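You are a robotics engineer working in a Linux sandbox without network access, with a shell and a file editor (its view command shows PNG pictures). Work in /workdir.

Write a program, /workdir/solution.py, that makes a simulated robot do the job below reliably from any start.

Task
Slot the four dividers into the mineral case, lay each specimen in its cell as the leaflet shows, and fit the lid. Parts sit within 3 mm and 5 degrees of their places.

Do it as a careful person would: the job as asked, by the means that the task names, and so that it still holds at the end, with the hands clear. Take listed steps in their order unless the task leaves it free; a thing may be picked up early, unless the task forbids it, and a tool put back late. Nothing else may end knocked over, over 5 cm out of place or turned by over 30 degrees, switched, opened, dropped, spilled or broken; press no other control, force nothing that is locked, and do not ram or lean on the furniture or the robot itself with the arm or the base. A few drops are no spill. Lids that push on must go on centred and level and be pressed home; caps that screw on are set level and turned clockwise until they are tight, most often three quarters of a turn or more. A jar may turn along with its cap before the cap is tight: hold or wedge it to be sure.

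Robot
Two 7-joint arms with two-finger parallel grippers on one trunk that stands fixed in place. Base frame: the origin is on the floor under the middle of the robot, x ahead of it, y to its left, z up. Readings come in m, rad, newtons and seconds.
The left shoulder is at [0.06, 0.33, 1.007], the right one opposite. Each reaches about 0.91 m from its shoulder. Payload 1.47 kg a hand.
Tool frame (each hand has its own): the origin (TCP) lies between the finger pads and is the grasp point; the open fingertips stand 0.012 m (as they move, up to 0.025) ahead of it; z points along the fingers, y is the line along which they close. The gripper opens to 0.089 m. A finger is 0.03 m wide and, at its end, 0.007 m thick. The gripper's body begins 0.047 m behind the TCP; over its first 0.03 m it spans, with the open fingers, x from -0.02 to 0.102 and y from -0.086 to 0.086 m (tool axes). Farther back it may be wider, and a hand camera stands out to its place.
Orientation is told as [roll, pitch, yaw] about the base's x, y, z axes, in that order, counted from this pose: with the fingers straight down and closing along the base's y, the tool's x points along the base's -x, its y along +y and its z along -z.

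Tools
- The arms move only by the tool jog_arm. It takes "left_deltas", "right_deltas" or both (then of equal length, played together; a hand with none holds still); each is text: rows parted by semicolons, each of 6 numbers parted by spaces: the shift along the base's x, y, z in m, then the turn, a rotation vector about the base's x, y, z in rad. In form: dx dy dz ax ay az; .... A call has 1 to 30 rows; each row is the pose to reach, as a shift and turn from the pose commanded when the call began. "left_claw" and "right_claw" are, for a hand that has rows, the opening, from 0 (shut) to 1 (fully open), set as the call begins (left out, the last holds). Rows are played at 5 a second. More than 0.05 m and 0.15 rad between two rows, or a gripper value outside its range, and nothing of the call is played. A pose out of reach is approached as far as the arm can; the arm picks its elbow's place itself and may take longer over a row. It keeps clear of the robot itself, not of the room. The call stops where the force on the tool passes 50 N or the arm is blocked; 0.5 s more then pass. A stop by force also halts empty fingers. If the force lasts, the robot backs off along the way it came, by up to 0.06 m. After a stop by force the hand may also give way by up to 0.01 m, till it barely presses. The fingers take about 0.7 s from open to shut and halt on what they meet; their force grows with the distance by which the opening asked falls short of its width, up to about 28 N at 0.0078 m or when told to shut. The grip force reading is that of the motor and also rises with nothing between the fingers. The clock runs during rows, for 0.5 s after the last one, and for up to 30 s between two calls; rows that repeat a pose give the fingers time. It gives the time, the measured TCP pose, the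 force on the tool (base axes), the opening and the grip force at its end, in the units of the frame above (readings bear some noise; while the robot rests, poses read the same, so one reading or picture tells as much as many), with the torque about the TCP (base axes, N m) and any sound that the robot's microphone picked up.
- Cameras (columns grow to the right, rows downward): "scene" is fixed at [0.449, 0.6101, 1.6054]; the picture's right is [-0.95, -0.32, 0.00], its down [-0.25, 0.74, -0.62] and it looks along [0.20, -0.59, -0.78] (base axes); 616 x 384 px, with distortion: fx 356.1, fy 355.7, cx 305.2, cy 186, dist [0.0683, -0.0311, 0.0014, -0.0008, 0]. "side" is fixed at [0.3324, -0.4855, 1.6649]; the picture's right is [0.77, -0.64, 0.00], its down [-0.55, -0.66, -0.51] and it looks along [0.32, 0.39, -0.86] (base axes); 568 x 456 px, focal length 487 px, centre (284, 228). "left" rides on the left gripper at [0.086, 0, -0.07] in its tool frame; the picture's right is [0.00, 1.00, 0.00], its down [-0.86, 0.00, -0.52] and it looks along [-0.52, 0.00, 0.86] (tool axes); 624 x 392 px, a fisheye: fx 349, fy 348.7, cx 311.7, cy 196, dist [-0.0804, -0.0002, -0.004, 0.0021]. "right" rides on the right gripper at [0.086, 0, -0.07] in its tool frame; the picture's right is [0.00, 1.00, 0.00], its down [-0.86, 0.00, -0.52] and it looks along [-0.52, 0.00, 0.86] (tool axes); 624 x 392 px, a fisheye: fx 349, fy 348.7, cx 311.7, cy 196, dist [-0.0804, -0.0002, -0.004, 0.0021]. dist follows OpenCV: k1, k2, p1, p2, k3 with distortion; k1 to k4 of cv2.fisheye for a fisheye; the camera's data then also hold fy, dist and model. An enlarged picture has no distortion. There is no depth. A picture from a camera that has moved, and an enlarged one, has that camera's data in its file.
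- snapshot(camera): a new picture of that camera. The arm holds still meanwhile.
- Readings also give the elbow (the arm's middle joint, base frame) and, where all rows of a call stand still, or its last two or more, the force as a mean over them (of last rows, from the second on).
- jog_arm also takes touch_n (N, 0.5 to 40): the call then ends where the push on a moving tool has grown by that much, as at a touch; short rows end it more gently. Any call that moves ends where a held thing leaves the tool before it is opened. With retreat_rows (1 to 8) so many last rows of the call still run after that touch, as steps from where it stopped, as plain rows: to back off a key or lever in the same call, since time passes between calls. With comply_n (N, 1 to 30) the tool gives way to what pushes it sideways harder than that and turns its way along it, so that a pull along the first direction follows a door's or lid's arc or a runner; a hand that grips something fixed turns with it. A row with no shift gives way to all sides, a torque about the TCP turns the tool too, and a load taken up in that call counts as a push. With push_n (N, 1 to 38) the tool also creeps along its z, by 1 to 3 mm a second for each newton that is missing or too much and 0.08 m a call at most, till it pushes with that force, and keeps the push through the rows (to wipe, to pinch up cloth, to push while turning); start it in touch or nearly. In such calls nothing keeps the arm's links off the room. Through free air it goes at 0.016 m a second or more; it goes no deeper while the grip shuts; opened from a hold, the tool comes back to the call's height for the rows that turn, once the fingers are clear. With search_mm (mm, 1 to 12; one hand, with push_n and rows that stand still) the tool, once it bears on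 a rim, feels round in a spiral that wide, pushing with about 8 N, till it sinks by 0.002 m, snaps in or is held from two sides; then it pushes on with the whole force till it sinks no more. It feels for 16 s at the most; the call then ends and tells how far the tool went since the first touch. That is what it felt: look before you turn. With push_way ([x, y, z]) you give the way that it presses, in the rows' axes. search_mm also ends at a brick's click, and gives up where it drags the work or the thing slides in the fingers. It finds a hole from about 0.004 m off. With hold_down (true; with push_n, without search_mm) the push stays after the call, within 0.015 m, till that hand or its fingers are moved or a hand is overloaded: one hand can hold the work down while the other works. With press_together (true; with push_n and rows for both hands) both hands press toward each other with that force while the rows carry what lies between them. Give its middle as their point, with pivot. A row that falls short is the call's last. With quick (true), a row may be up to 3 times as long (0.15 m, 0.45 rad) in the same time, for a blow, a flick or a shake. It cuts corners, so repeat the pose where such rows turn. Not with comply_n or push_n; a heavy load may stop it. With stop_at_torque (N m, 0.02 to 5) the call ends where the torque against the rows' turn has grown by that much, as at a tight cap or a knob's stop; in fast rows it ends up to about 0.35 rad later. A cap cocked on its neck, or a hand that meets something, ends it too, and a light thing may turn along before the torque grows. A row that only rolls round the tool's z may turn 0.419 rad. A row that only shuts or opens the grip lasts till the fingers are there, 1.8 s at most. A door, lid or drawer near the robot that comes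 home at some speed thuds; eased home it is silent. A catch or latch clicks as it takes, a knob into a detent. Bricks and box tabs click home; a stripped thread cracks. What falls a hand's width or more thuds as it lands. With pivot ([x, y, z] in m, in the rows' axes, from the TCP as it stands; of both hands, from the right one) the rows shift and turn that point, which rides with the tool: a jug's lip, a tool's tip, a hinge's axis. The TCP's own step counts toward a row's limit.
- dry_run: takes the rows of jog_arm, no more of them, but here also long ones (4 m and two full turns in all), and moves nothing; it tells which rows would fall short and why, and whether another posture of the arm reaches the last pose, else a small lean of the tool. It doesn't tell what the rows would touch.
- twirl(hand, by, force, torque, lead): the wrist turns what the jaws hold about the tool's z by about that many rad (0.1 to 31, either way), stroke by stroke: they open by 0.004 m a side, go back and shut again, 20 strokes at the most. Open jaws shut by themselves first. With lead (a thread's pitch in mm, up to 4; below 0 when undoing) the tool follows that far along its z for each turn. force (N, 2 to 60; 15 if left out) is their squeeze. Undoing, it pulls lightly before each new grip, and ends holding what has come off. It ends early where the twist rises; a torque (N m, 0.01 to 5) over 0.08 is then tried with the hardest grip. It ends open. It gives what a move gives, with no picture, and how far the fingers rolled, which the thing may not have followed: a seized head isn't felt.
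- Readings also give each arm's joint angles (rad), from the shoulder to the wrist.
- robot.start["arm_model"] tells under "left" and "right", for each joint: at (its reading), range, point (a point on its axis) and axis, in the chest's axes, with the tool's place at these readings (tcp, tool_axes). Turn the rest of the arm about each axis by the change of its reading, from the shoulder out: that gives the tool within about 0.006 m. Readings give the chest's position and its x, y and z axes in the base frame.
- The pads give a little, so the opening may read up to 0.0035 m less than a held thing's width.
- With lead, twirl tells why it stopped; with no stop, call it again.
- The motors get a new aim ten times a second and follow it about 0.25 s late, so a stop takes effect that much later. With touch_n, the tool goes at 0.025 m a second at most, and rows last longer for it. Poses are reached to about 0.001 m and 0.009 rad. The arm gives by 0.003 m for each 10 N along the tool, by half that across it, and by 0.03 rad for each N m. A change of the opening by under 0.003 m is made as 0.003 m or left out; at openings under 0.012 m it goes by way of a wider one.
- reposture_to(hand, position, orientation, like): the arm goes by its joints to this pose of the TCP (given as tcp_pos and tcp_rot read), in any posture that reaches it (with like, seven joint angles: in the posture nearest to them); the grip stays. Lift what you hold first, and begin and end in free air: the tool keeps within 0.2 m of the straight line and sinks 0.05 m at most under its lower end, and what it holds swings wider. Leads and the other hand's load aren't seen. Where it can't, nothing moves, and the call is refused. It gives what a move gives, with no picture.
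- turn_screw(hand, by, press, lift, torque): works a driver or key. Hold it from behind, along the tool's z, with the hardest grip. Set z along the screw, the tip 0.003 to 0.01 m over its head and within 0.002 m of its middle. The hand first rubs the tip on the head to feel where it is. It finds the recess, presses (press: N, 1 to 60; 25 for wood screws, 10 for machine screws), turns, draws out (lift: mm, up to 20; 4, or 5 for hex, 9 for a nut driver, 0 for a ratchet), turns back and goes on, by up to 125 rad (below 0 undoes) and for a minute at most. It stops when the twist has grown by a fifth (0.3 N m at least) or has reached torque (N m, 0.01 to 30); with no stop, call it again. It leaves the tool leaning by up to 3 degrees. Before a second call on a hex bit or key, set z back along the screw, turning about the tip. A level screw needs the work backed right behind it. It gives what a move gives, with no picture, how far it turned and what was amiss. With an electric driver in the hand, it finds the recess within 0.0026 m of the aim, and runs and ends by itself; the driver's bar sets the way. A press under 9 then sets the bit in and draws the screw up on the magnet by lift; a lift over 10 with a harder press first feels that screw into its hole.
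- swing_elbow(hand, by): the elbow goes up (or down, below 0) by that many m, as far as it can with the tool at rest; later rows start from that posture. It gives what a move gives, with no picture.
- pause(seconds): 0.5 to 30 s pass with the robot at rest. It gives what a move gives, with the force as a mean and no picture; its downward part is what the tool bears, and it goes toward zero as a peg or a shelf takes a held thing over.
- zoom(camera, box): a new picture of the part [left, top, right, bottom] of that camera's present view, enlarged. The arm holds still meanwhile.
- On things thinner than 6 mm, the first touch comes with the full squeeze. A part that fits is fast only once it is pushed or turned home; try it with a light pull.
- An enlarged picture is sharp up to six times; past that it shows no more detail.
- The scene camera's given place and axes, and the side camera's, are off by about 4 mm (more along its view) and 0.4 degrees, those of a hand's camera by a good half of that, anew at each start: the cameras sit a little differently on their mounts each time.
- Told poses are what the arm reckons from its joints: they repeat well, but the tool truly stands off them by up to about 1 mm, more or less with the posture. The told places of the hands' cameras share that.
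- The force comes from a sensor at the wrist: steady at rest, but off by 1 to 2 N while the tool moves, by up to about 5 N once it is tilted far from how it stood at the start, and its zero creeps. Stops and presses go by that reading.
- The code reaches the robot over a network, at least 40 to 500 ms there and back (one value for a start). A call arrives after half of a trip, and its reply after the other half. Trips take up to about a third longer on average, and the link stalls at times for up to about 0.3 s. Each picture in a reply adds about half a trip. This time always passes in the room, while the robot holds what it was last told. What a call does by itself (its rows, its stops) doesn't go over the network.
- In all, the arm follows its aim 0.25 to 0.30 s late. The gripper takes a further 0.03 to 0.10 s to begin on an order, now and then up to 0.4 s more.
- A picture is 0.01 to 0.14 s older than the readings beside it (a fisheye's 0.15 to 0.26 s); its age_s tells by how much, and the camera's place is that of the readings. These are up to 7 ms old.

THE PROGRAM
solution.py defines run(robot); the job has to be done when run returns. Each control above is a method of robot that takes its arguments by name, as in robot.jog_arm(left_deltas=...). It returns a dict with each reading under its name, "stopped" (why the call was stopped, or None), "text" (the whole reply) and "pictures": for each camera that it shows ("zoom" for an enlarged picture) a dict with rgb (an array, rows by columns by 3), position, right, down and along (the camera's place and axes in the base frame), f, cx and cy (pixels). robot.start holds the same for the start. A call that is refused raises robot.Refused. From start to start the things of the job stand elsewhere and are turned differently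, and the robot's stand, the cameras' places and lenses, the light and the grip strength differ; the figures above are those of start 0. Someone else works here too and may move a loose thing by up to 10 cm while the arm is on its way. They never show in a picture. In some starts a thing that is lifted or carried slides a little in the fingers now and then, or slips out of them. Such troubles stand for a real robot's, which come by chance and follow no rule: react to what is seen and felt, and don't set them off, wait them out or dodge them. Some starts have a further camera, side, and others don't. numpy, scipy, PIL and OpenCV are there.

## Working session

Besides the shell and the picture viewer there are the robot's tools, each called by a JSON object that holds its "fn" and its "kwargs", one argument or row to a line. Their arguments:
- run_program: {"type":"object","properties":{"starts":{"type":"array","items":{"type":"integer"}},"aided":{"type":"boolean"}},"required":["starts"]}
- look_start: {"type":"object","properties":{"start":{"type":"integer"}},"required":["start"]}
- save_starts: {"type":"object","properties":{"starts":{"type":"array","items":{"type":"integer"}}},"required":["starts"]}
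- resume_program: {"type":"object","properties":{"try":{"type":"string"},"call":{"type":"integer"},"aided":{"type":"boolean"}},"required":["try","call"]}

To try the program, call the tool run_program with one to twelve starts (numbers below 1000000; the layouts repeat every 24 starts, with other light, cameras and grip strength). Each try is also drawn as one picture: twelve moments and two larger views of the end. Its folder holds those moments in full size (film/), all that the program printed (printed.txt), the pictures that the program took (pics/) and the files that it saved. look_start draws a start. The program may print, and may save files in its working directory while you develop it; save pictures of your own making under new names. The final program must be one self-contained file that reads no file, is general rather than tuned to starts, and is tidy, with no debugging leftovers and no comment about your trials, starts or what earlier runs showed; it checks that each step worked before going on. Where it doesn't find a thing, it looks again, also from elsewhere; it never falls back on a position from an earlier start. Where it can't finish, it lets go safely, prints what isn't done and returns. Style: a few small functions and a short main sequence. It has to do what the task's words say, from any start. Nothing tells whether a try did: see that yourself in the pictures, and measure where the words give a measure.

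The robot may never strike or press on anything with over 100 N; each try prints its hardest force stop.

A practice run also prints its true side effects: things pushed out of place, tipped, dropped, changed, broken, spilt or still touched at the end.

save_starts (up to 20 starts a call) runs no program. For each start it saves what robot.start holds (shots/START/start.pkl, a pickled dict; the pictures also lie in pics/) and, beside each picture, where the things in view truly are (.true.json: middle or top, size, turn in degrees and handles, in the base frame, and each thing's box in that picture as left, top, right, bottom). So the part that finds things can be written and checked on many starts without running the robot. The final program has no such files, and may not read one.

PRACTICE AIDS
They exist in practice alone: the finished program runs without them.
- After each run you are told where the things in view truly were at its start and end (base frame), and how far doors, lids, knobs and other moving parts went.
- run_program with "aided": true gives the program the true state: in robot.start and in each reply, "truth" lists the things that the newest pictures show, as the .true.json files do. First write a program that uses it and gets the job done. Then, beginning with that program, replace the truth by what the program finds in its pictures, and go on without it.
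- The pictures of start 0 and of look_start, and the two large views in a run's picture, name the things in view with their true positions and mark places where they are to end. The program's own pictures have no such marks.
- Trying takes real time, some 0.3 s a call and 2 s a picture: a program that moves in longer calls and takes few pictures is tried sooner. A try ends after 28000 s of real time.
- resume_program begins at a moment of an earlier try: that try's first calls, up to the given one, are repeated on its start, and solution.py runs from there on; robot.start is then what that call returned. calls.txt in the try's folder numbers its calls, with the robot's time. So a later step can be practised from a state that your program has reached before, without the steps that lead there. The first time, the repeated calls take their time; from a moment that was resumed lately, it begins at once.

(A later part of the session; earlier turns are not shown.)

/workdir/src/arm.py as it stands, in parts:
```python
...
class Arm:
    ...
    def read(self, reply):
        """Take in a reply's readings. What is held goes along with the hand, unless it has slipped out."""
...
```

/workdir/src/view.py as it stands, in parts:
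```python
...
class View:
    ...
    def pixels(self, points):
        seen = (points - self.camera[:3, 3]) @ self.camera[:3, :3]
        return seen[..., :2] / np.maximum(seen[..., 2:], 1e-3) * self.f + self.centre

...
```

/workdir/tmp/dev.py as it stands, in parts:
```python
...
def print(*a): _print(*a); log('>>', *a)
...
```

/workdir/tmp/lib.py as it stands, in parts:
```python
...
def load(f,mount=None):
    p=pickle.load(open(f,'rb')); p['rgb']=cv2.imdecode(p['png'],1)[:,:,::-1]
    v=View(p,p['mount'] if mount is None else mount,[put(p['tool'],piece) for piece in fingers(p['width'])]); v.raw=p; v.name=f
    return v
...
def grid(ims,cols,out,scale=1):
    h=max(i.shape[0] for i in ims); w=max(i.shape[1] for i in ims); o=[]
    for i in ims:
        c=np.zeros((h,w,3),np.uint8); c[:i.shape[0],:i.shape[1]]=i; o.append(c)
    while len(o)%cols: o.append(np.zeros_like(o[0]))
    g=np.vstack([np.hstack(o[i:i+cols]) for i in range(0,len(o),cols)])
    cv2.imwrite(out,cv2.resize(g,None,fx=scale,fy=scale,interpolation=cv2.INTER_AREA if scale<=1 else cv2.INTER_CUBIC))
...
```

```bash
cd /workdir && cat src/arm.py
```

```text
# ---------------------------------------------------------------- arms

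PALM = [((0.046, 0.172, 0.06), (0.003, 0, -0.077)), ((0.09, 0.07, 0.06), (0.065, 0, -0.077)),
        ((0.11, 0.11, 0.2), (0, 0, -0.2))]          # gripper body, camera and wrist, as sizes and middles
POSTURE = [-0.7, 0.3, 0.0, 1.6, 0.0, 1.3, 0.0]      # joint angles of a resting arm


def tip(width):
    """How far the fingertips stand ahead of the TCP at this opening."""
    return 0.025 - 2.5 * (width - 0.018) ** 2


def skin(size):
    """Points on a box's broad sides, and close together round its far end."""
    end = [box((*size[:2], 0), (0, 0, size[2] / 2), step) for step in ((0.0012, 1, 1), (1, 0.0012, 1))]
    return np.unique(np.vstack([box(size, step=(0.01, 1, 0.004)), *end]), axis=0)


def fingers(width, shape=box):
    """The convex pieces of both fingers in the tool's frame, at one opening or at each of several."""
    width = np.asarray(width)[..., None]
    return [shape(size) + np.stack([0 * width, side * (width / 2 + out), tip(width) - back], -1)
            for side in (-1, 1) for size, out, back in (((0.030, 0.007, 0.037), 0.0035, 0.0185),
                                                        ((0.015, 0.007, 0.031), 0.0102, 0.0215),
                                                        ((0.024, 0.02, 0.040), 0.008, 0.057))]


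def hand(T, widths, shape=skin):
    """Points all over the fingers, the gripper's body and the wrist, for a stack of tool poses."""
    body = np.vstack([box(size, middle, 0.045) for size, middle in PALM])
    return np.concatenate([put(T, np.concatenate(fingers(widths + np.zeros(len(T)), shape), 1)), put(T, body)], 1)


def raised(T, height):
    return nudge(T, max(0, height - T[2, 3]) * UP)


def backed(T, distance=0.05):
    """A tool pose drawn back along its fingers."""
    return T @ pose(-distance * UP)


class Arm:
    """One arm with its gripper, its camera and the part that it holds."""

    def __init__(self, robot, side):
        self.robot, self.side, self.sign = robot, side, 1 if side == "left" else -1
        self.shoulder = np.array([0.06, 0.33 * self.sign, 0]) + robot.start["chest position"]
        self.load, self.grip, self.parked = None, None, False
        self.read(robot.start)
        self.lens, self.mount, self.aim = robot.start["pictures"][side], np.eye(4), self.pose
        self.camera = inv(self.pose) @ camera_pose(self.lens)

    def read(self, reply):
        """Take in a reply's readings. What is held goes along with the hand, unless it has slipped out."""
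        self.pose = pose(reply[self.side + "_tcp_pos"])
        self.pose[:3, :3] = Rotation.from_euler("xyz", reply[self.side + "_tcp_rot"]).as_matrix() * [-1, 1, -1]
        self.width, self.joints, self.elbow = (reply[self.side + key] for key in ("_width", "_joint angles", "_elbow"))
        if self.load:
            self.load.pose = self.pose @ self.grip
            if self.width < 0.002 or "left the tool" in str(reply["stopped"]):
                self.load.pose[2, 3], self.load = BOARD + FLOOR + self.load.height, None
        return reply

    def bodies(self):
        """The convex pieces of the hand, and the forearm."""
        forearm = np.r_[box((0.13, 0.13, 0.13), put(self.pose, -0.25 * UP)), box((0.13, 0.13, 0.13), self.elbow)]
        return [put(self.pose, piece) for piece in fingers(self.width) + [box(*piece) for piece in PALM]] + [forearm]

    def bearing(self, point):
        return np.arctan2(point[..., 1] - self.shoulder[1], point[..., 0] - self.shoulder[0])

    def room(self, T):
        """How far tool poses stay within the arm's reach and the wrist's travel; below 0 is beyond."""
        along = T[..., :3, 2]
        span = T[..., :3, 3] - 0.2468 * along - self.shoulder
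        axial = (span * along).sum(-1)
        out = span - axial[..., None] * along
        stretch = np.hypot(axial, norm(out, axis=-1) - 0.076)
        roll = np.arctan2((out * T[..., :3, 1]).sum(-1), (out * T[..., :3, 0]).sum(-1))
        bend = 2 * stretch - 0.245 - np.arcsin(axial / norm(span, axis=-1))
        return np.min([0.644 - stretch, (2.75 - abs(roll)) / 10, (bend - 0.2) / 10, (-along[..., 2] - 0.45) / 5], axis=0)

    def jog(self, poses, width=None, **how):
        """Play tool poses as rows; tells whether the arm got to the last one."""
        self.parked = False
        if width is not None:
            how[self.side + "_claw"] = float(np.clip(width / OPEN, 0, 1))
        for first in range(0, len(poses), 30):
            batch = poses[first:first + 30]
            rows = [np.r_[(T - self.aim)[:3, 3], turn_of(T @ inv(self.aim))] for T in batch]
            how[self.side + "_deltas"] = ";".join(" ".join(f"{value:.5f}" for value in row) for row in rows)
            stopped = self.read(self.robot.jog_arm(**how))["stopped"]
            # Rows count from the commanded pose; the readings scatter round it, so they only correct it in part.
            row = min(batch, key=lambda T: np.dot(apart(T, self.pose), (1, 0.1))) if stopped else batch[-1]
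            miss = np.dot(apart(row, self.pose), (1, 0.1))
            self.aim = blend(row, self.pose, 0.25 if miss < 0.003 else 1.0)
            if stopped or miss > 0.007:
                return False
        return True

    def move(self, *goals, pace=1.0, **how):
        """Go through tool poses in straight lines, turning the way that the wrist can."""
        rows, last = [], np.r_[self.aim[:3, 3], attitude(self.aim)]
        middle = self.bearing(last) + self.sign * self.joints[6]
        last[3] = middle + wrap(last[3] - middle)
        for goal in goals:
            new = np.r_[goal[:3, 3], attitude(goal)]
            new[3] = self.bearing(new) + wrap(new[3] - self.bearing(new))
            step = new - last
            count = int(max(norm(step[:3]) / 0.028, (abs(step[3]) + norm(step[4:])) / 0.08) / pace) + 1
            rows += [last + step * (1 - np.cos(np.pi * (i + 1) / count)) / 2 for i in range(count)]
            last = new
        return self.jog([tool_pose(row[:3], row[3], row[4:]) for row in rows + [last]], **how)

    def travel(self, goal, **how):
        """Go to a pose over all that stands on the table; an arm that falls short tries again from its rest."""
        for attempt in range(2):
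            if attempt or abs(self.joints[2]) > 1.4:
                self.park()
            if self.move(raised(self.aim, 0.86), raised(goal, 0.86), goal, **how):
                return True
        return False

    def feel(self, goal, force, step=0.00125):
        """Go straight to a pose until the hand feels this force; tells how far short of it it ended."""
        count = int(np.dot(apart(self.aim, goal), (1, 0.1)) / step) + 1
        self.jog(blend(self.aim, goal, np.r_[np.arange(count) + 1, count] / count), touch_n=force)
        return apart(self.pose, goal)[0]

    def open_to(self, width):
        self.jog([self.aim] * 2, width)

    def let_go(self, spare, distance=0.05):
        """Open the fingers by so much and draw them back."""
        self.load = None
        self.open_to(self.width + spare)
        self.move(backed(self.aim, distance), pace=0.2)

    def over(self, T, height=0.055):
        """A tool pose raised until all of the held part is at least this high above the board."""
        return nudge(T, max(0, BOARD + height - put(T @ self.grip, np.vstack(self.load.solids))[:, 2].min()) * UP)

    def park(self):
        """Go to a rest at the robot's side, and untwist the arm there."""
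        if not self.parked:
            rest = tool_pose((0.48, 0.71 * self.sign, 1.03), 0.7 * self.sign)
            if not self.move(raised(self.aim, 0.92), rest) or abs(self.joints[2]) > 0.8:
                with suppress(self.robot.Refused):
                    self.read(self.robot.reposture_to(hand=self.side, position=rest[:3, 3].tolist(), like=POSTURE,
                                                      orientation=[0, 0, wrap(0.7 * self.sign + np.pi)]))
                    self.aim = self.pose
        self.parked = True

    def zoom(self, frame):
        return self.robot.zoom(camera=self.side, box=frame)["pictures"]["zoom"]

    def look(self, point=None, span=None):
        """An enlarged view of what lies within this span about a point, or else the camera's whole view."""
        size = np.array(self.lens["rgb"].shape[1::-1])
        middle = half = size / 2
        if span:
            seen = put(inv(self.pose @ self.camera), point)
            half = np.clip(np.arctan(span / 2 / norm(seen)) * self.lens["f"], 52, 190)
            middle = np.clip(seen[:2] / norm(seen) * 1.03 * self.lens["f"] + middle, half, size - half)
        picture = self.zoom([int(v) for v in np.r_[middle - half, middle + half]])
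        self.pose = camera_pose(picture) @ inv(self.camera)
        in_view = fingers(self.width) + [box((0.04, 0.16, 0.02), (0, 0, -0.057))]
        return View(picture, self.mount, [put(self.pose, piece) for piece in in_view])

    def facing(self, T, point, distance):
        """Tool poses shifted so that a point lies at this distance in the middle of the camera's view."""
        camera = T @ self.camera
        return nudge(T, point - camera[..., :3, 3] - (distance * camera[..., :3, 2].T).T)

    def vantage(self, point, distance, azimuth, zenith, solids):
        """A pose within reach and clear of the solids from which the camera looks at a point about that way."""
        way = np.array([np.cos(azimuth) * np.sin(zenith), np.sin(azimuth) * np.sin(zenith), -np.cos(zenith)])

        def poses(shares):
            heading, x, y, back = between(shares, (-3.2, 3.2), (-0.9, 0.9), (-0.9, 0.9), (0, 0.25))
            return self.facing(tool_pose((0, 0, 0), heading, np.c_[x, y]), point, distance + back)

        def cost(shares):
            T = poses(shares)
            gaps = clearance(hand(nudge(T, -0.015 * UP), OPEN, box), solids)
            return (norm((T @ self.camera)[:, :3, 2] - way, axis=1) + 0.5 * (1 + T[:, 2, 2]) + 0.5 * shares[:, 3]
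                    + 100 * np.maximum(0.015 - self.room(T), 0) + 1000 * (0.01 - gaps))
        return poses(search(cost, 4, 600))[0]
```

```bash
cd /workdir && cat src/job.py
```

```text
# ---------------------------------------------------------------- the job

Move = namedtuple("Move", "cost arm goal take hold width opening")


def crowding(T, widths, solids):
    """The cost of tool poses at which the hand comes close to the solids."""
    gaps = clearance(hand(T, widths), solids)
    return 0.3 * (np.maximum(0.003 - gaps, 0) / 0.001) ** 2 + HOPELESS * (gaps < -0.0013)


class Job:
    """The robot's two arms and what they know of the things on the table."""

    def __init__(self, robot):
        self.arms = [Arm(robot, "left"), Arm(robot, "right")]
        self.board, self.case, self.lid = Board(), Case(), Lid()
        self.dividers = [Divider("far long divider", 0.207, (0.03, 0), np.pi / 2),
                         Divider("near long divider", 0.207, (-0.03, 0), np.pi / 2),
                         Divider("left short divider", 0.183, (0, 0.034), 0),
                         Divider("right short divider", 0.183, (0, -0.034), 0)]
        self.specimens = [Specimen(name, self.case) for name in SPECIMENS]
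        self.things = [self.case, self.lid, *self.dividers, *self.specimens]
        self.holders, self.done, self.sweeps, self.misses = [], set(), 0, 0
        self.anchor, self.case_known = np.eye(4), False  # the case's last sure pose, and whether that still holds

    def other(self, arm):
        return self.arms[arm is self.arms[0]]

    def use(self, arm):
        """Get the other arm out of this one's way, unless it holds something."""
        if not self.other(arm).load:
            self.other(arm).park()
        return arm

    def busy(self, but=None):
        """The solids of an arm that holds something."""
        return [body for arm in self.arms if arm.load and arm is not but for body in arm.bodies()]

    def solids(self, but=None):
        return [body for thing in [self.board, *self.things] if thing is not but for body in thing.bodies()] + self.holders

    def upon(self, part, views, alone=False):
        """The views without what hides a part, or without all other things; nothing lies over the lid."""
        screens = [body for thing in self.things if part not in (thing, self.lid) for body in thing.screens()]
        return [view.past(screens, None if alone else np.vstack(part.bodies())) for view in views]

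    def inside(self, T):
        return T is not None and (abs(inv(self.anchor) @ T)[:3, 3] < (0.1, 0.11, 0.07)).all()

    # finding things

    def sweep(self):
        """Look down on the whole table, from other places each time."""
        views, shift = [], (0, 0.06, -0.06)[self.sweeps % 3]
        self.sweeps += 1
        for arm in sorted(self.arms, key=lambda arm: arm.parked):
            for y in (0.46, 0.26, 0.07)[::1 if arm.parked else -1]:
                point = np.array([0.645 + shift, (y + shift / 2) * arm.sign, BOARD])
                T = tool_pose(point, -8 * shift * arm.sign, (0.42 + 2 * max(shift, 0), 0))
                self.use(arm).travel(arm.facing(T, point, 0.36), width=OPEN)
                views.append(arm.look(point, 1.0))
        return views

    def spot(self, part, chart, near=None, wrong=()):
        """Give a part the pose at which the chart shows it best, rather near its last one and not under other things."""
        twins = [body for thing in self.dividers if thing is not part and part in self.dividers for body in thing.bodies()]
        others = [body for thing in self.things if thing is not part for body in thing.bodies()]
        chance = chart.under([put(self.board.pose, self.board.area)]) * (1 - 0.6 * chart.under(others))
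        if near is not None:
            chance /= 1 + (norm(chart.cells - near[:3, 3], axis=2) / 0.3) ** 2
        part.pose = chart.find(part, chance * (1 - chart.under([*twins, *wrong])))

    def survey(self):
        """Find roughly where everything lies."""
        views = self.sweep()
        chart = Chart(views)
        self.board.pose = chart.find(self.board, 1)
        self.board.pose, _ = self.board.measure(self.upon(self.board, views))
        for thing in self.things:
            self.spot(thing, chart)
        self.holders = [block for divider in self.dividers if divider.pose is not None for block in divider.holders()]

    def nearest(self, part):
        """The arm that is to look at a part; for the case, either will do."""
        return min(self.arms, key=lambda arm: norm(part.pose[:3, 3] - arm.shoulder) + 0.15 * self.inside(part.pose) * arm.parked)

    def views(self, part, arm, count=3):
        """Look at a part from all round."""
        point, views = part.pose[:3, 3], []
        sides = np.arctan2(part.pose[1, 0], part.pose[0, 0]) + np.pi * (0.5 + (2 * np.arange(count) + self.misses) / count)
        poses = [arm.vantage(point, part.distance, side, part.zenith, self.solids()) for side in sides]
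        poses.sort(key=lambda T: wrap(attitude(T)[0] - arm.bearing(point)), reverse=arm.sign * arm.joints[6] > 0)
        for T in poses:
            self.use(arm).travel(T, width=OPEN)
            views.append(arm.look(point, part.span))
        return views

    def measure(self, part):
        """Measure a part near where it was last seen, and the case if it lies in it; tells whether it is there."""
        if part.pose is None:
            return False
        arm = self.nearest(part)
        views = self.views(part, arm)
        if part is not self.case and self.inside(part.pose):
            self.follow_case(arm)
        last, (part.pose, _) = part.pose, part.measure(self.upon(part, views, part in self.dividers))
        part.pose, support = part.measure(self.upon(part, views), [part.pose])
        if support < part.proof:
            part.pose, self.misses = last, self.misses + 1
        elif part is self.case:
            self.settle(part.pose)
        return support >= part.proof

    def settle(self, T):
        """Note a new pose of the case; what lies in it goes along."""
        T = pose([*T[:2, 3], BOARD], yaw_of(T) * UP)
        for thing in self.things:
            if self.inside(thing.pose):
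                thing.pose = T @ inv(self.anchor) @ thing.pose
        self.case.pose, self.anchor, self.case_known = T, T, True

    def follow_case(self, arm):
        """Bring the case's pose up to date from where an arm stands; gives the views."""
        views = [arm.look(), arm.look(self.case.pose[:3, 3], 0.34)]
        T, support = self.case.refine(self.upon(self.case, views), (0.003, 0.003, 0.0003, 0.001, 0.001, 0.01))
        self.case_known = support > 0.4
        if self.case_known:
            self.settle(T)
        return views

    def locate(self, part):
        """Measure a part, and search the table for it if it is not where it was."""
        for _ in range(4):
            if self.measure(part):
                return True
            if part is not self.case and not self.case_known and self.locate(self.case):
                continue
            last, chart, wrong = part.pose, Chart(self.sweep()), []
            for _ in range(2):
                self.spot(part, chart, last, wrong)
                if self.measure(part):
                    return True
                wrong += part.bodies()
            part.pose = last
        return False

    def calibrate(self, arm):
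        """Find how the camera truly sits on the hand, from views of the case that have to agree."""
        if self.case.pose is None:
            return False
        fits = [(view.camera, *self.case.measure([view])) for view in self.upon(self.case, self.views(self.case, arm, 5))]
        fits = [(camera, T) for camera, T, support in fits if support > 0.7]
        if len(fits) < 4:
            return False
        corners, start = box((0.15, 0.15, 0)), pose([*fits[0][1][:2, 3], BOARD], yaw_of(fits[0][1]) * UP)

        def misses(x):
            level = put(start @ pose([*x[6:8], 0], x[8] * UP), corners)
            seen = [put(camera @ pose(x[:3], x[3:6]) @ inv(camera) @ T, corners) - level for camera, T in fits]
            return np.r_[np.ravel(seen), 0.2 * x[:6]]
        x = least_squares(misses, np.zeros(9)).x
        if misses(x).std() < 0.001:
            arm.mount = arm.mount @ pose(x[:3], x[3:6])
            self.settle(start @ pose([*x[6:8], 0], x[8] * UP))
        return misses(x).std() < 0.001

    def prepare(self):
        """Get to know the table and both cameras; tells whether that worked."""
        self.survey()
        return all(self.calibrate(arm) or self.locate(self.case) and self.calibrate(arm)
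                   for arm in sorted(self.arms, key=lambda arm: arm.parked))

    # choosing how to move a part

    def judge(self, part, start, goal, arm, kind, shares):
        """The moves from one pose of a part to another that these shares stand for, with their costs."""
        grips, solids = kind(start, shares), self.solids(part)
        first, last, spare = start @ grips.take, goal @ grips.hold, 0.003 + 0.021 * shares[:, -1]
        room = np.min([arm.room(nudge(T, rise * UP)) for T in (first, last) for rise in (0, 0.06)], axis=0)
        costs = grips.cost + 60 * np.maximum(0.015 - room, 0) + 0.005 / spare + 0.2 * arm.parked
        costs += 0.1 * norm(turn_of(goal @ inv(start)))
        costs += sum(2 * (1 + T[:, 2, 2]) + 5 * T[:, 2, 1] ** 2 for T in (first, last)) + (room < 0.002) * 1e3 * (1 - room)
        able = costs < 1e3
        costs[able] += crowding(first[able], (grips.width + spare)[able], solids + self.busy())
        costs[able] += crowding(last[able], grips.width[able] + part.release, solids)
        return Move(costs, arm, goal, grips.take, grips.hold, grips.width, grips.width + spare)

    def plan(self, part, start, goals, arms=None, kind=None):
        """The best way for one of the free arms to bring a part from a pose to one of the goals."""
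        moves, kind = [], kind or part.grips
        for arm, goal in product(arms or [arm for arm in self.arms if not arm.load], goals):
            best = search(lambda shares: self.judge(part, start, goal, arm, kind, shares).cost, 6)
            cost, _, _, *grip = self.judge(part, start, goal, arm, kind, best)
            moves.append(Move(cost[0], arm, goal, *(value[0] for value in grip)))
        return min(moves, key=lambda move: move.cost)

    def offer(self, part, start):
        """The best way to hold up a fallen divider by its edges, so that the other hand can take it by its faces."""
        point = (self.board.pose[0, 3] - 0.05, 0, 0.87)
        return min((self.plan(part, start, pose(point, (arm.sign * np.pi / 4, 0, 0)) @ pose(turn=(0 * UP, np.pi * UP)), [arm])
                    for arm in self.arms), key=lambda move: move.cost)

    def onward(self, part, start):
        """The best move from a pose toward a part's place."""
        if isinstance(part, Divider) and abs(start[2, 2]) < 0.55:
            return self.offer(part, start)
        return self.plan(part, start, self.case.pose @ part.places)

    def rests(self, part, turn):
        """Free places on the board for a part that is turned so, the handiest first."""
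        spots, depth = put(self.board.pose, box((0.26, 0.7, 0), step=0.02)), put(turn, part.solids[0])[:, 2].min()
        spots = spots[np.argsort(norm(spots - (0.5, 0, 0), axis=1))]
        free = clearance(spots[:, None] + part.footprint(turn, part.elbowroom), self.solids(part)) > 0.008
        return [nudge(turn, spot - depth * UP) for spot in spots[free][:36:12]]

    def route(self, part):
        """The next move for a part: toward its place, or else to a rest from where that is easier."""
        direct = self.onward(part, part.pose)
        if direct.cost < part.easy or self.busy():
            return direct
        tipping = np.cross(part.pose[:3, 2], UP)
        tilt = np.arctan2(norm(tipping), part.pose[2, 2])
        for righting, share in product(part.rightings(tilt), (1, 0.5, 0)):
            turn = pose(turn=tipping / (norm(tipping) + 1e-9) * righting) @ pose(turn=turn_of(part.pose))
            turn = nudge(turn, turn=share * min(wrap(yaw_of(self.case.pose @ part.places) - yaw_of(turn)), key=abs) * UP)
            for rest in self.rests(part, turn):
                move = self.plan(part, part.pose, [rest])
                if move.cost < min(direct.cost - 1, 20):
                    if 0 < righting < tilt or self.onward(part, rest).cost < min(direct.cost - 1.5, 20):
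                        return move
                    if direct.cost < 2 * part.easy:
                        return direct
        return direct

    def aim(self, arm, goal):
        """The tool pose that sets the held part on a goal, or a little beside it where that frees the fingers."""
        part, solids = arm.load, self.solids(arm.load)

        def poses(shares):
            offsets = (2 * shares - 1) * part.leeway
            return goal @ pose(offsets[:, :3], offsets[:, 3:]) @ inv(arm.grip)

        def cost(shares):
            T = poses(shares)
            return 12 * norm(shares - 0.5, axis=1) ** 2 + crowding(T, arm.width + part.release, solids) + HOPELESS * (arm.room(T) < -0.003)
        best = search(cost, 6, 200)
        return poses(best)[0] if cost(best)[0] < HOPELESS else None

    # moving a part

    def take(self, part, move):
        """Grip a part, on the table or in the other hand; tells whether it is held."""
        arm, giver = self.use(move.arm), self.other(move.arm)
        if not arm.travel(backed(part.pose @ move.take, 0.1 if giver.load else 0.05), width=move.opening):
            return False
        if not giver.load:
            views = self.upon(part, [arm.look(part.pose[:3, 3], part.span)])
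            T, support = part.refine(views, (0.002, 0.002, 0.0005, 0.005, 0.005, 0.02))
            if support < 0.8 * part.proof:
                return False
            part.pose = T
        goal = part.pose @ move.take
        arm.move(backed(goal, 0.04))
        if arm.feel(goal, 3.0, 0.003) < 0.003 or arm.feel(goal, 3.0) < 0.003:
            arm.open_to(0)
            if -0.003 < arm.width - move.width < 0.005:
                slip = inv(arm.pose) @ goal
                arm.load, arm.grip = part, pose(slip[:3, 3] * (1, 0, 1), turn_of(slip) * (0, 1, 0)) @ inv(move.hold)
        if not arm.load:
            arm.let_go(move.opening - arm.width)
        if giver.load:
            giver.open_to(0)
        if giver.load and arm.load:
            giver.let_go(0.016, 0.1)
        return arm.load is not None

    def spotter(self, arm):
        """A view of a held divider from the other hand, set right by the case; its own hand sees only its edge."""
        eye, point = self.other(arm), arm.load.pose[:3, 3] - 0.02 * UP
        azimuth = -eye.sign * (0.4 + abs(arm.load.pose[0, 0]))
        eye.travel(eye.vantage(point, 0.4, azimuth, 0.85, self.solids() + self.busy()), width=OPEN)
        view = eye.look(point, 0.3).past(arm.bodies()[:-1], point[None])
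        T, support = self.case.refine(self.upon(self.case, [view]), (0.003, 0.003, 0.003, 0.002, 0.002, 0.004))
        if support > 0.5:
            view.camera = self.case.pose @ inv(T) @ view.camera
        return view

    def sight(self, arm):
        """Measure the case under a hand and how its part lies in the fingers; tells whether both were seen."""
        part, views = arm.load, self.follow_case(arm)
        if not self.case_known:
            return False
        if part is not self.lid:
            views = [self.spotter(arm) if isinstance(part, Divider) else arm.look(part.pose[:3, 3], 0.07)]
        slides = np.array([pose(drop * UP, (0, tilt, 0)) for drop, tilt in product((0, 0.004), (0, -0.12, 0.12))])
        T, support = part.best(self.upon(part, views), arm.pose @ slides @ arm.grip, part.slide)
        if support > part.proof:
            part.pose, arm.grip = T, inv(arm.pose) @ T
        return support > part.proof

    def lay(self, arm, goal):
        """Carry the held part to a goal and lower it by touch; tells whether it is out of the hand.

        Where it catches, it is measured anew and tried a little aside, in a widening spiral.
        """
        part, seating, place = arm.load, self.inside(goal), inv(self.case.pose) @ goal
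        for attempt in range(12 if seating else 2):
            end = self.aim(arm, self.case.pose @ place)
            if end is None:
                break
            self.use(arm).move(arm.over(arm.aim), arm.over(end))
            if arm.load and seating:
                end = self.aim(arm, self.case.pose @ place) if self.sight(arm) else None
            if end is None or not arm.load:
                break
            end = nudge(end, put(pose(turn=2.4 * attempt * UP), (0.0004 * np.sqrt(attempt), 0, 0)))
            if not arm.move(arm.over(end, RIM + 0.004)):
                break
            left = arm.feel(nudge(end, -0.003 * UP), 2.0) - 0.003
            if arm.load and seating and left < part.lead:
                left = arm.feel(nudge(end, -0.008 * UP), part.press, 0.001) - 0.008
            if left < (0.0025 if seating else 0.01) or not arm.load:
                arm.let_go(part.release)
                break
        return not arm.load

    def put_down(self, arm, home=None):
        """Free a hand of its part: back where it lay, or on a free place, or else right where it is."""
        goals = [] if home is None or self.inside(home) or home[2, 3] > 0.85 else [home]
        if not any(self.lay(arm, goal) for goal in goals + self.rests(arm.load, pose(turn=turn_of(arm.load.pose)))):
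            arm.feel(nudge(arm.aim, (BOARD - arm.aim[2, 3]) * UP), 2.0)
            arm.let_go(0.01)

    def carry(self, part, move):
        """Make a move. A part that is to change hands stays held."""
        arm, home = move.arm, part.pose
        if self.take(part, move):
            if move.goal[2, 3] > 0.85:
                arm.travel(move.goal @ inv(arm.grip))
            elif not self.lay(arm, move.goal):
                self.put_down(arm, home)

    def rake(self, part):
        """Press lightly on a part that is too hemmed in for a grip, and draw it toward more room."""
        shifts, base = box((0.04, 0.04, 0), step=0.002), [*part.pose[:2, 3], part.bodies()[0][:, 2].min()]
        room = clearance(shifts[:, None] + base + part.footprint(part.pose, 0.012), self.solids(part))
        shift = shifts[np.argmax(room - 0.05 * norm(shifts, axis=1))]
        move = self.plan(part, part.pose, [nudge(part.pose, shift)], kind=part.presses)
        arm, start = move.arm, part.pose @ move.take
        if move.cost < HOPELESS and self.use(arm).travel(backed(start, 0.03), width=0):
            arm.feel(backed(start, -0.01), 1.5)
            arm.move(nudge(arm.aim, shift), pace=0.1, push_n=3, push_way=[0, 0, -1])
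            arm.move(backed(arm.aim), pace=0.2)
            part.pose = move.goal

    def in_place(self, part, share):
        """Whether a part is where it belongs, within this share of the tolerance; it can't lie too low."""
        for goal in self.case.pose @ part.places:
            off = inv(goal) @ part.pose
            off[2, 3] = max(off[2, 3], 0)
            shift, corner = off[:3, 3] * part.play, (put(off, part.solids[0]) - part.solids[0]) * part.play
            if max(norm(shift) / 0.003, norm(turn_of(off)) / np.radians(5), norm(corner, axis=1).max() / 0.004) < share:
                return True
        return False

    def seat(self, part):
        """Note that a part is in its place. A divider's slots leave it no play, and a specimen covers its label."""
        self.done.add(part)
        if part in self.dividers:
            part.pose = min(self.case.pose @ part.places, key=lambda T: apart(T, part.pose)[1])
        if part in self.specimens:
            self.case.show(part.name, put(inv(self.case.pose), part.bodies()[0]))

    def install(self, part):
        """Bring a part to its place and see that it is there."""
        self.done.discard(part)
        for attempt in range(16):
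            if not self.busy() and not (self.locate(part) and (self.case_known or self.locate(self.case))):
                return False
            if self.in_place(part, 0.85 if attempt < 6 else 1.0):
                self.seat(part)
                return True
            move = self.route(part)
            if move.cost < (HOPELESS if attempt % 2 else 25):
                self.carry(part, move)
            elif self.busy():
                self.put_down(self.other(move.arm))
            else:
                self.rake(part)
        return False

    def finish(self):
        """Free both hands and take them away from the table."""
        for arm in self.arms:
            if arm.load:
                self.put_down(arm)
        for arm in self.arms:
            arm.park()


def run(robot):
    job = Job(robot)
    contents = job.dividers + job.specimens
    steps = contents + contents + [job.lid]  # the contents are looked over once more before the lid goes on
    try:
        if job.prepare():
            all(job.install(part) for part in steps)
    except robot.Refused as refusal:
        print("The robot refused a call:", refusal)
    job.finish()
    missing = [part.name for part in contents + [job.lid] if part not in job.done]
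    print("Not in place: " + ", ".join(missing) if missing else "The case is fitted, filled and closed.")
```

```bash
cd /workdir && cat build.sh dev.sh tmp/dev.py tmp/dev2.py tmp/sub.py tmp/ins.sh tmp/mkres.py tmp/bench.py; ls; ls runs 2>/dev/null | head -50
```

```text
#!/bin/bash
cd /workdir; cat "$@" > solution.py; python3 -c "import ast;ast.parse(open('solution.py').read())"
#!/bin/bash
cd /workdir; ./build.sh src/{head,consts,stones,geom,view,kit,arm}.py tmp/dev.py src/job.py tmp/dev2.py "$@"
# ---- development scaffolding
import pickle, time as _time
np.set_printoptions(suppress=True, linewidth=200)
_logf = open('log.txt', 'w'); _print = print
def log(*a): _print(*a, file=_logf, flush=True)
def print(*a): _print(*a); log('>>', *a)
TAG = ['v']; _count = [0]; LAST = {'calls': 0, 'truth': {}}
def _truth(reply):
    LAST['calls'] += 1
    if 'truth' in reply: LAST['truth'] = reply['truth']
_read = Arm.read
def _r(self, reply):
    LAST['reply'] = reply; self.reply = reply
    if reply is not self.robot.start: _truth(reply)
    return _read(self, reply)
Arm.read = _r
def _z(self, frame):
    self.zreply = self.robot.zoom(camera=self.side, box=frame)
    _truth(self.zreply)
    return self.zreply['pictures']['zoom']
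Arm.zoom = _z
_look = Arm.look
def _l(self, point=None, span=None):
    v = _look(self, point, span); log('   c%d look' % LAST['calls'], _count[0] + 1, TAG[0])
    p = dict(self.zreply['pictures']['zoom']); rgb = p.pop('rgb')
    p.update(png=cv2.imencode('.png', rgb[:, :, ::-1])[1], tool=self.pose, width=self.width, mount=self.mount, side=self.side, tag=TAG[0], point=np.array(point), truth=self.zreply.get('truth'))
    _count[0] += 1; v.name = '%03d_%s' % (_count[0], TAG[0])
    pickle.dump(p, open(v.name + '.pkl', 'wb'))
    return v
Arm.look = _l
_jog = Arm.jog
def _j(self, poses, width=None, **how):
    out = _jog(self, poses, width, **how); r = self.reply; T = poses[-1]
    extra = [l[:160] for l in r["text"].split("\n") if not l.startswith(("left_", "right_", "chest", "time_s", "truth")) and "allow a turn" not in l]
    log('   c%d t%.0f' % (LAST['calls'], r['time_s']), self.side[0], len(poses), T[:3, 3].round(4), attitude(T).round(2), 'err', ((self.pose - T)[:3, 3] * 1e3).round(1), (turn_of(self.pose @ inv(T)) * 1e3).round(0), 'F', r[self.side + '_ft_force'], 'w', self.width, r[self.side + '_grasp_force'], 'q', np.round(r[self.side + '_joint angles'], 1), {k: v for k, v in how.items()} or '', '' if out else 'SHORT', extra or '')
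    return out
Arm.jog = _j

# ---- development scaffolding 2
def _fmt(T): return 'None' if T is None else '%s yaw %.1f tilt %.1f' % ((T[:3, 3] * 1e3).round(1), np.degrees(yaw_of(T)), np.degrees(np.arccos(min(1, T[2, 2]))))
def _true(part):
    t = LAST['truth']; t = t.get('things', []) if isinstance(t, dict) else t
    key = 'mineral' if part.name == 'case' else part.name.split(' ', 1)[-1]
    c = [x for x in t if key in x['name']]
    if not c or part.pose is None: return ''
    x = min(c, key=lambda x: norm(np.array(x['centre']) - part.pose[:3, 3]))
    return 'TRUE %s yaw %s tilt %s' % (x['centre'], x['yaw'] + 90, x.get('tilt'))
def _wrap(cls, name, after, tag=None):
    f = getattr(cls, name)
    def g(self, *a, **k):
        old = TAG[0]
        if tag: TAG[0] = tag + ('_' + a[0].name.replace(' ', '')[:8] if a and hasattr(a[0], 'name') else '')
        t0 = _time.process_time(); out = f(self, *a, **k); TAG[0] = old
        s = after(self, out, *a, **k)
        if s: log(s, '(%.0fs)' % (_time.process_time() - t0))
        return out
    setattr(cls, name, g)
def _off(job, part):
    D = min((inv(job.case.pose @ p) @ part.pose for p in part.places), key=lambda D: norm(turn_of(D)))
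    return 'off %s mm %s deg' % ((D[:3, 3] * 1e3).round(1), np.degrees(turn_of(D)).round(1))
def _dump(job):
    state = {t.name: t.pose for t in job.things + [job.board]}
    state.update(mounts=[a.mount for a in job.arms], holders=job.holders, seated=[t.name for t in job.done], looks=_count[0], truth=LAST['truth'])
    pickle.dump(state, open('state_%04d.pk' % _count[0], 'wb'))
_wrap(Part, 'best', lambda s, o, v, g, *k: '  best %s %s support %.2f d %s %s' % (s.name, _fmt(o[0]), o[1], ((o[0] - s.pose)[:3, 3] * 1e3).round(1), np.degrees(turn_of(o[0] @ inv(s.pose))).round(1)))
_wrap(Part, 'refine', lambda s, o, v, k: '  refine %s %s support %.2f d %s %s' % (s.name, _fmt(o[0]), o[1], ((o[0] - s.pose)[:3, 3] * 1e3).round(1), np.degrees(turn_of(o[0] @ inv(s.pose))).round(1)))
_wrap(Job, 'survey', lambda s, o: 'SURVEY ' + '; '.join('%s %s' % (t.name, None if t.pose is None else t.pose[:2, 3].round(3)) for t in s.things), 'survey')
_wrap(Job, 'sweep', lambda s, o: 'SWEEP', 'sweep')
_wrap(Job, 'calibrate', lambda s, o, a: 'CALIB %s %s %s %s case %s' % (a.side, o, (a.mount[:3, 3] * 1e3).round(1), (turn_of(a.mount) * 1e3).round(1), _fmt(s.case.pose)), 'calib')
_wrap(Job, 'measure', lambda s, o, p: (_dump(s), 'MEASURE %s %s %s %s %s' % (p.name, o, _fmt(p.pose), _true(p), _off(s, p) if hasattr(p, 'places') and s.inside(p.pose) else ''))[1], 'meas')
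_wrap(Job, 'route', lambda s, o, p: 'ROUTE %s %s %s cost %.1f w %.1f+%.1f take %s hold %s' % (p.name, o.arm.side, 'seat' if s.inside(o.goal) else 'REST %s' % o.goal[:3, 3].round(3), o.cost, o.width * 1e3, (o.opening - o.width) * 1e3, attitude(p.pose @ o.take).round(2), attitude(o.goal @ o.hold).round(2)))
_wrap(Job, 'take', lambda s, o, p, m: 'TAKE %s %s width %.1f (%.1f)' % (p.name, o, m.arm.width * 1e3, m.width * 1e3), 'take')
_wrap(Job, 'sight', lambda s, o, a: (_dump(s), 'SIGHT %s %s %s %s' % (a.load.name, o, _fmt(a.load.pose), _true(a.load)) if a.load else 'SIGHT lost')[1], 'sight')
_wrap(Job, 'aim', lambda s, o, a, g: '  aim None' if o is None else '  aim off %s gap %.1f' % (((inv(g) @ o @ a.grip)[:3, 3] * 1e3).round(1), clearance(hand(o[None], a.width + a.load.release), s.solids(a.load))[0] * 1e3))
_wrap(Arm, 'feel', lambda s, o, g, f, *k: '  feel %.0fN left %.1f' % (f, o * 1e3))
_wrap(Job, 'rake', lambda s, o, p: 'RAKE %s %s' % (p.name, _fmt(p.pose)))
_wrap(Job, 'put_down', lambda s, o, *a: 'PUTDOWN')
_wrap(Job, 'carry', lambda s, o, p, m: 'CARRY %s %s' % (p.name, _off(s, p)))
_wrap(Job, 'install', lambda s, o, p: (_dump(s), 'INSTALL %s %s call %d t %.0f' % (p.name, o, LAST['calls'], LAST['reply']['time_s']))[1])

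_install = Job.install
_BUDGET = [260]
def _limited(self, part):
    self.limit = LAST['calls'] + _BUDGET[0]
    return _install(self, part)
Job.install = _limited
_locate = Job.locate
Job.locate = lambda self, part: LAST['calls'] < getattr(self, 'limit', 1e9) and _locate(self, part)

_DROPS = {}
_lay = Job.lay
def _drop(self, arm, goal):
    plan = _DROPS.get(arm.load.name)
    if not plan or not self.inside(goal): return _lay(self, arm, goal)
    where = plan.pop(0); end = self.aim(arm, goal); part = arm.load
    if end is None: return False
    if np.ndim(where): mid = nudge(arm.over(end), (put(self.case.pose, (*where, 0)) - (end @ arm.grip)[:3, 3]) * (1, 1, 0))
    else: mid = blend(arm.over(arm.aim), arm.over(end), where)
    way = (mid - arm.aim)[:3, 3] * (1, 1, 0)
    self.use(arm).move(arm.over(arm.aim), mid)
    log('DROP', part.name, where, _fmt(part.pose))
    arm.open_to(arm.width + 0.014)
    arm.move(nudge(mid, 0.025 * way / norm(way) + 0.002 * UP), width=0)
    arm.open_to(0)
    return not arm.load
Job.lay = _drop
def sub(f,*pairs):
    f='/workdir/'+f; s=open(f).read()
    for a,b in zip(pairs[::2],pairs[1::2]):
        assert s.count(a)==1,(f,a,s.count(a)); s=s.replace(a,b)
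    open(f,'w').write(s)
def between(f,a,b,new):
    f='/workdir/'+f; s=open(f).read(); assert s.count(a)==1,(a,s.count(a)); i=s.index(a); k=s.index(b,i) if b else len(s)
    open(f,'w').write(s[:i]+new+s[k:])
#!/bin/bash
# summary of installs in runs
for r in "$@"; do echo "== $r"; grep -h '^INSTALL\|left the tool' runs/$r/log.txt | sed 's/.*left the tool.*/SLIP/; s/INSTALL //; s/ divider//; s/ t [0-9]* (.*//; s/ call//; s/ True//' | tr '\n' ';'; echo; done
"""mkres.py RUN CALL: writes tmp/res.py with the job state of that run at that call"""
import sys,re,glob,pickle,base64
run,call=sys.argv[1],int(sys.argv[2])
looks=[int(m[2]) for m in re.finditer(r'c(\d+) look (\d+)',open(f'/workdir/runs/{run}/log.txt').read()) if int(m[1])<=call]
f=[s for s in sorted(glob.glob(f'/workdir/runs/{run}/state_*.pk')) if int(s[-7:-3])<=max(looks)][-1]
st=pickle.load(open(f,'rb')); st.pop('truth')
print(f,st['seated'])
open('/workdir/tmp/res.py','w').write('''
import base64
_STATE = pickle.loads(base64.b64decode(%r))
class _Robot:
    def __init__(self, robot):
        self._r = robot; self.start = dict(robot.start)
        for k, v in robot.pause(seconds=0.5).items(): self.start[k] = v
        self.start['pictures'] = {s: robot.snapshot(camera=s)['pictures'][s] for s in ('left', 'right')}
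    def __getattr__(self, k): return getattr(self._r, k)
def resumed(robot):
    job = Job(_Robot(robot))
    for t in job.things + [job.board]: t.pose = _STATE[t.name]
    for a, m in zip(job.arms, _STATE['mounts']): a.mount = m
    job.holders = _STATE['holders']; job.case_known = True; job.anchor = job.case.pose
    for t in job.things:
        if t.name in _STATE['seated']: job.seat(t)
    return job
'''%base64.b64encode(pickle.dumps(st)))
exec(open('/workdir/tmp/lib.py').read()); exec(open('/workdir/src/job.py').read())
import re
class FakeJob(Job):
    def __init__(self):
        self.board, self.case, self.lid = Board(), Case(), Lid()
        self.dividers = [Divider("far long divider", 0.207, (0.03, 0), np.pi / 2), Divider("near long divider", 0.207, (-0.03, 0), np.pi / 2),
                         Divider("left short divider", 0.183, (0, 0.034), 0), Divider("right short divider", 0.183, (0, -0.034), 0)]
        self.specimens = [Specimen(name, self.case) for name in SPECIMENS]
        self.things = [self.case, self.lid, *self.dividers, *self.specimens]
def restore(f):
    st=pickle.load(open(f,'rb')); j=FakeJob()
    for t in j.things+[j.board]: t.pose=st[t.name]
    j.holders=st['holders']; j.seated={t:inv(j.case.pose)@t.pose for t in j.things if t.name in st["seated"]}; j.st=st; j.anchor=j.case.pose; j.done=set(j.seated)
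    return j
def truths(t,part):
    t=t.get('things',[]) if isinstance(t,dict) else (t or [])
    key='mineral' if part.name=='case' else part.name.split(' ',1)[-1]
    return [x for x in t if key in x['name']]
def cases(run,kind):
    """(job, part, views, truth) for every measure of that kind in a run"""
    files=sorted(glob.glob(f'/workdir/runs/{run}/*.pkl'),key=lambda f:int(os.path.basename(f).split('_')[0]))
    states=sorted(glob.glob(f'/workdir/runs/{run}/state_*.pk')); i=0
    while i<len(files):
        n,_,tag=os.path.basename(files[i])[:-4].partition('_')
        if not tag.startswith('meas_'): i+=1; continue
        group=files[i:i+3]; i+=3
        st=[s for s in states if int(s[-7:-3])>=int(n)+2]
        if not st: break
        end=int(st[0][-7:-3])
        if run>='015': i+=end-int(n)-2
        elif i<len(files) and files[i].split('/')[-1][4:]==files[i-1].split('/')[-1][4:] and int(n) not in (153,165): i+=1
        j=restore(st[0]); part=[t for t in j.things if t.name.replace(' ','')[:8]==tag[5:]][0]
        if not isinstance(part,kind): continue
        views=[load(f) for f in group]
        c=truths(views[-1].raw['truth'],part)
        tr=min(c,key=lambda x:norm(np.array(x['centre'])-part.pose[:3,3])) if c else None
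        yield j,part,views,tr,int(n)
def fmt(T): return '%s yaw %.1f tilt %.1f' % ((T[:3, 3] * 1e3).round(1), np.degrees(yaw_of(T)), np.degrees(np.arccos(min(1, T[2, 2]))))
build.sh
dev.sh
old
pics
runs
shots
solution.py
src
start0
tmp
003_start9
004_start0
005_start0
006_start1
007_start1
008_start1
009_start0
010_start0
011_start1
011_start10
011_start11
011_start16
011_start2
011_start3
011_start4
011_start5
011_start6
011_start7
011_start8
011_start9
012_start0
012_start1
013_start0
014_start0
014_start3
015_start0
015_start2
016_start2
017_start2
017_start4
017_start5
017_start6
018_start4
019_start6
020_start6
021_start1
021_start3
021_start7
021_start8
```

```bash
cd /workdir && cat tmp/s3.py tmp/b1.py tmp/b2.py tmp/show.py tmp/lib.py; cat tmp/x2.py
```

```text
exec(open('/workdir/tmp/bench.py').read())
ims=[]
for run in sys.argv[2:]:
    views=[load(f) for f in sorted(glob.glob(f'runs/{run}/00[1-6]_*.pkl'))]
    ch=Chart(views); m=ch.maps[sys.argv[1]]
    rgb=sum(ch.maps[n][...,None]*np.array(c) for n,c in COLOURS.items())
    ims+= [np.uint8(rgb[::-1,::-1,::-1]),np.uint8(np.dstack([m*255]*3)[::-1,::-1])]
grid(ims,2,'tmp/v1.png',1)
exec(open('/workdir/tmp/bench.py').read())
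for run in sys.argv[1:]:
  for j,part,views,tr,n in cases(run,Specimen):
    if tr is None or norm(np.array(tr['centre'])-part.pose[:3,3])>0.02: continue
    truth=pose(tr['centre'],np.radians(tr['yaw']+90)*UP)
    part.pose=pose(np.array(tr['centre'])+RANDOM.normal(size=3)*0.002)
    v=j.upon(part,views); t0=time.time()
    fits=[fit(v,T,part.marks,part.slack,part.reaches) for T in part.guesses(v)[1:]+[truth]]
    good=[s for T,s in fits[:-1] if apart(T,truth)[1]<0.12]; bad=[s for T,s in fits if apart(T,truth)[1]>=0.12]
    T,s=fits[-1]
    print(n,part.name[:6],'in' if j.inside(truth) else '  ','true %.2f'%s,'found %.2f'%max(good+[0]),'false %.2f'%max(bad+[0]),((T-truth)[:3,3]*1e3).round(1),np.degrees(turn_of(T@inv(truth))).round(1),tr.get('tilt'),'%.1fs'%(time.time()-t0))
exec(open('/workdir/tmp/bench.py').read())
run=sys.argv[1]; name=sys.argv[2]; ims=[]
states=sorted(glob.glob(f'/workdir/runs/{run}/state_*.pk'))
for n in map(int,sys.argv[3:]):
    j=restore([s for s in states if int(s[-7:-3])>=n+2][0]); part=[t for t in j.things if t.name==name][0]
    views=[load(glob.glob(f'/workdir/runs/{run}/{k:03d}_*.pkl')[0]) for k in range(n,n+3)]
    tr=truths(views[-1].raw['truth'],part)[0]
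    v=j.upon(part,views); mid=part.middle(v); print(n,'middle',(mid-tr['centre']).round(4),[len(part.silhouette(x,mid)) for x in v])
    fits=[fit(v,T,part.marks,part.slack,part.reaches) for T in part.guesses(v)]
    print(' ',np.round([s for T,s in fits],2))
    R=Rotation.random(20000,random_state=2); tilt=np.degrees(np.arccos(R.as_matrix()[:,2,2])); R=R[abs(tilt-tr['tilt'])<3]
    part.pose=pose(tr['centre']); v=j.upon(part,views)
    fits=[fit(v,pose(tr['centre'],r),part.marks,part.slack,part.reaches) for r in R.as_rotvec()[:250]]
    T,s=max(fits,key=lambda f:f[1]); print('  brute',fmt(T),s,np.sort([f[1] for f in fits])[-8:].round(2))
    for x in v:
        im=overlay(x,T,part.marks,0.0005); pl=part.silhouette(x,mid)
        print('   gaps',((pl[:,3]-(pl[:,:3]@put(T,part.solids[0]).T).max(1))*1e3).round(1))
        ims.append(im)
grid(ims,3,'/workdir/tmp/v1.png',0.7)
import sys
exec(open('/workdir/tmp/lib.py').read())
run=sys.argv[1]; cols=int(sys.argv[2]); sc=float(sys.argv[3]); ims=[]
for a in sys.argv[4:]:
    r=run
    if ':' in a: r,a=a.split(':')
    lo,hi=(a.split('-')*2)[:2]
    for k in range(int(lo),int(hi)+1):
        for f in glob.glob(f'/workdir/runs/{r}/{k:03d}_*.pkl'): ims.append(label(bgr(load(f)),os.path.basename(f)[:-4]))
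grid(ims,cols,'/workdir/tmp/v1.png',sc)
import pickle,os,time,glob,sys
for f in ('head','consts','stones','geom','view','kit','arm'): exec(open(f'/workdir/src/{f}.py').read())
np.set_printoptions(suppress=True, linewidth=200, legacy='1.25')
def load(f,mount=None):
    p=pickle.load(open(f,'rb')); p['rgb']=cv2.imdecode(p['png'],1)[:,:,::-1]
    v=View(p,p['mount'] if mount is None else mount,[put(p['tool'],piece) for piece in fingers(p['width'])]); v.raw=p; v.name=f
    return v
def bgr(v): return np.ascontiguousarray(v.raw['rgb'][:,:,::-1])
def grid(ims,cols,out,scale=1):
    h=max(i.shape[0] for i in ims); w=max(i.shape[1] for i in ims); o=[]
    for i in ims:
        c=np.zeros((h,w,3),np.uint8); c[:i.shape[0],:i.shape[1]]=i; o.append(c)
    while len(o)%cols: o.append(np.zeros_like(o[0]))
    g=np.vstack([np.hstack(o[i:i+cols]) for i in range(0,len(o),cols)])
    cv2.imwrite(out,cv2.resize(g,None,fx=scale,fy=scale,interpolation=cv2.INTER_AREA if scale<=1 else cv2.INTER_CUBIC))
def label(im,t,s=0.8): cv2.putText(im,t,(4,int(28*s)),0,s,(0,255,255),2 if s>.7 else 1,cv2.LINE_AA); return im
def overlay(v,T,bodies,reach=0.001,im=None,pts=True):
    if im is None:
        im=bgr(v); im[v.free==0]//=2
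    for c,t in bodies:
        h=cv2.convexHull((v.pixels(put(T,c))*16).clip(-1e6,1e6).astype(np.int32))
        cv2.polylines(im,[h],True,(0,255,0),1,cv2.LINE_AA,4)
        if pts:
            _,f,n,cl=edges(v,T,c,t,reach)
            for q,k in zip(f,cl): cv2.circle(im,tuple((q*16).astype(int)),24,(0,0,255) if k>.3 else (255,0,255),-1,cv2.LINE_AA,4)
    return im
def kit():
    return [Board(),Case(),Lid(),Divider('long divider 1',.207,(.03,0),np.pi/2),Divider('long divider 2',.207,(-.03,0),np.pi/2),Divider('short divider 1',.183,(0,.034),0),Divider('short divider 2',.183,(0,-.034),0)]+[Specimen(n,c) for n,c in zip(SPECIMENS,Case.cells)]
def run(robot):
    job = Job(robot); job.prepare()
    rng = np.random.default_rng(int(abs(robot.start['left_tcp_pos'][0]) * 1e4))
    for d in job.dividers:
        if not job.install(d): return
    job.limit = 1e9
    for s in job.specimens:
        if not job.locate(s): continue
        spot = rng.uniform((-0.075, -0.09), (0.075, 0.09))
        goal = job.case.pose @ pose((*spot, 0.07)) @ pose(turn=turn_of(s.pose))
        move = job.plan(s, s.pose, [goal, nudge(goal, turn=1.5 * UP), nudge(goal, turn=-1.5 * UP)]); arm = move.arm
        if move.cost > 100 or not job.take(s, move): continue
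        arm.move(arm.over(arm.aim), arm.over(move.goal @ inv(arm.grip)))
        log('DROP', s.name, spot)
        arm.open_to(arm.width + 0.014); arm.move(nudge(arm.aim, 0.02 * UP), width=0); arm.open_to(0); arm.look()
        t = LAST['truth']; t = t.get('things', []) if isinstance(t, dict) else t
        for x in t:
            if s.name in x['name']: s.pose = pose(np.array(x['centre']) + rng.normal(size=3) * (0.008, 0.008, 0.002))
        job.measure(s)
    job.finish()
```

```bash
cd /workdir && cat > tmp/s4.py <<'E'
exec(open('/workdir/tmp/bench.py').read())
# colour statistics of each stone in all first sweeps
runs=[r for r in sorted(os.listdir('runs')) if glob.glob(f'runs/{r}/001_s*.pkl') and r>='011']
print(runs)
ims=[]
for run in runs:
    fs=sorted(glob.glob(f'runs/{run}/00[1-6]_*.pkl'))
    views=[load(f) for f in fs]
    tr={}
    for v in views:
        t=v.raw['truth']; t=t.get('things',[]) if isinstance(t,dict) else (t or [])
        for x in t: tr[x['name']]=x
    c=[x for x in tr.values() if 'sulphur' in x['name']]
    if not c: print(run,'no truth'); continue
    p=np.array(c[0]['centre'])
    v=min(views,key=lambda v:norm(v.camera[:3,3]-p))
    px=v.pixels(p).astype(int); crop=v.raw['rgb'][px[1]-30:px[1]+30,px[0]-30:px[0]+30]
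    if crop.shape[:2]!=(60,60): continue
    print(run,np.percentile(crop[22:38,22:38].reshape(-1,3),(10,50,90),axis=0).astype(int).tolist())
    ims.append(np.ascontiguousarray(crop[:,:,::-1]))
grid(ims,8,'tmp/v1.png',2.5)
E
python3 tmp/s4.py
```

```text
['011_start1', '011_start10', '011_start11', '011_start16', '011_start2', '011_start3', '011_start4', '011_start5', '011_start6', '011_start7', '011_start8', '011_start9', '014_start0', '014_start3', '015_start0', '015_start2', '017_start2', '017_start4', '017_start5', '017_start6', '021_start1', '021_start3', '021_start7', '021_start8']
011_start1 [[65, 68, 74], [75, 78, 86], [82, 85, 94]]
011_start10 [[170, 115, 107], [190, 178, 166], [199, 185, 172]]
011_start11 [[116, 107, 99], [143, 141, 134], [212, 223, 224]]
011_start16 [[79, 83, 82], [143, 110, 94], [157, 119, 101]]
011_start4 [[68, 75, 88], [70, 76, 90], [72, 78, 91]]
011_start5 [[19, 13, 12], [29, 26, 28], [94, 70, 62]]
011_start6 [[18, 10, 8], [25, 19, 21], [88, 66, 61]]
011_start7 [[91, 107, 127], [95, 110, 130], [98, 113, 134]]
011_start8 [[67, 71, 80], [74, 84, 94], [84, 94, 122]]
011_start9 [[24, 20, 16], [36, 25, 25], [47, 49, 58]]
014_start0 [[247, 232, 97], [250, 247, 118], [253, 252, 129]]
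014_start3 [[230, 193, 45], [235, 198, 50], [241, 206, 58]]
015_start0 [[247, 248, 147], [249, 251, 164], [252, 254, 172]]
015_start2 [[254, 249, 92], [255, 255, 122], [255, 255, 137]]
017_start2 [[254, 253, 104], [255, 255, 122], [255, 255, 137]]
017_start4 [[251, 250, 107], [255, 254, 127], [255, 255, 142]]
017_start5 [[252, 233, 89], [255, 252, 125], [255, 255, 143]]
017_start6 [[247, 219, 85], [249, 226, 99], [252, 233, 107]]
021_start1 [[213, 210, 131], [214, 211, 145], [214, 212, 153]]
021_start3 [[217, 184, 44], [225, 190, 50], [232, 197, 54]]
021_start7 [[240, 242, 165], [242, 243, 187], [243, 245, 193]]
021_start8 [[253, 253, 140], [255, 255, 168], [255, 255, 175]]
```

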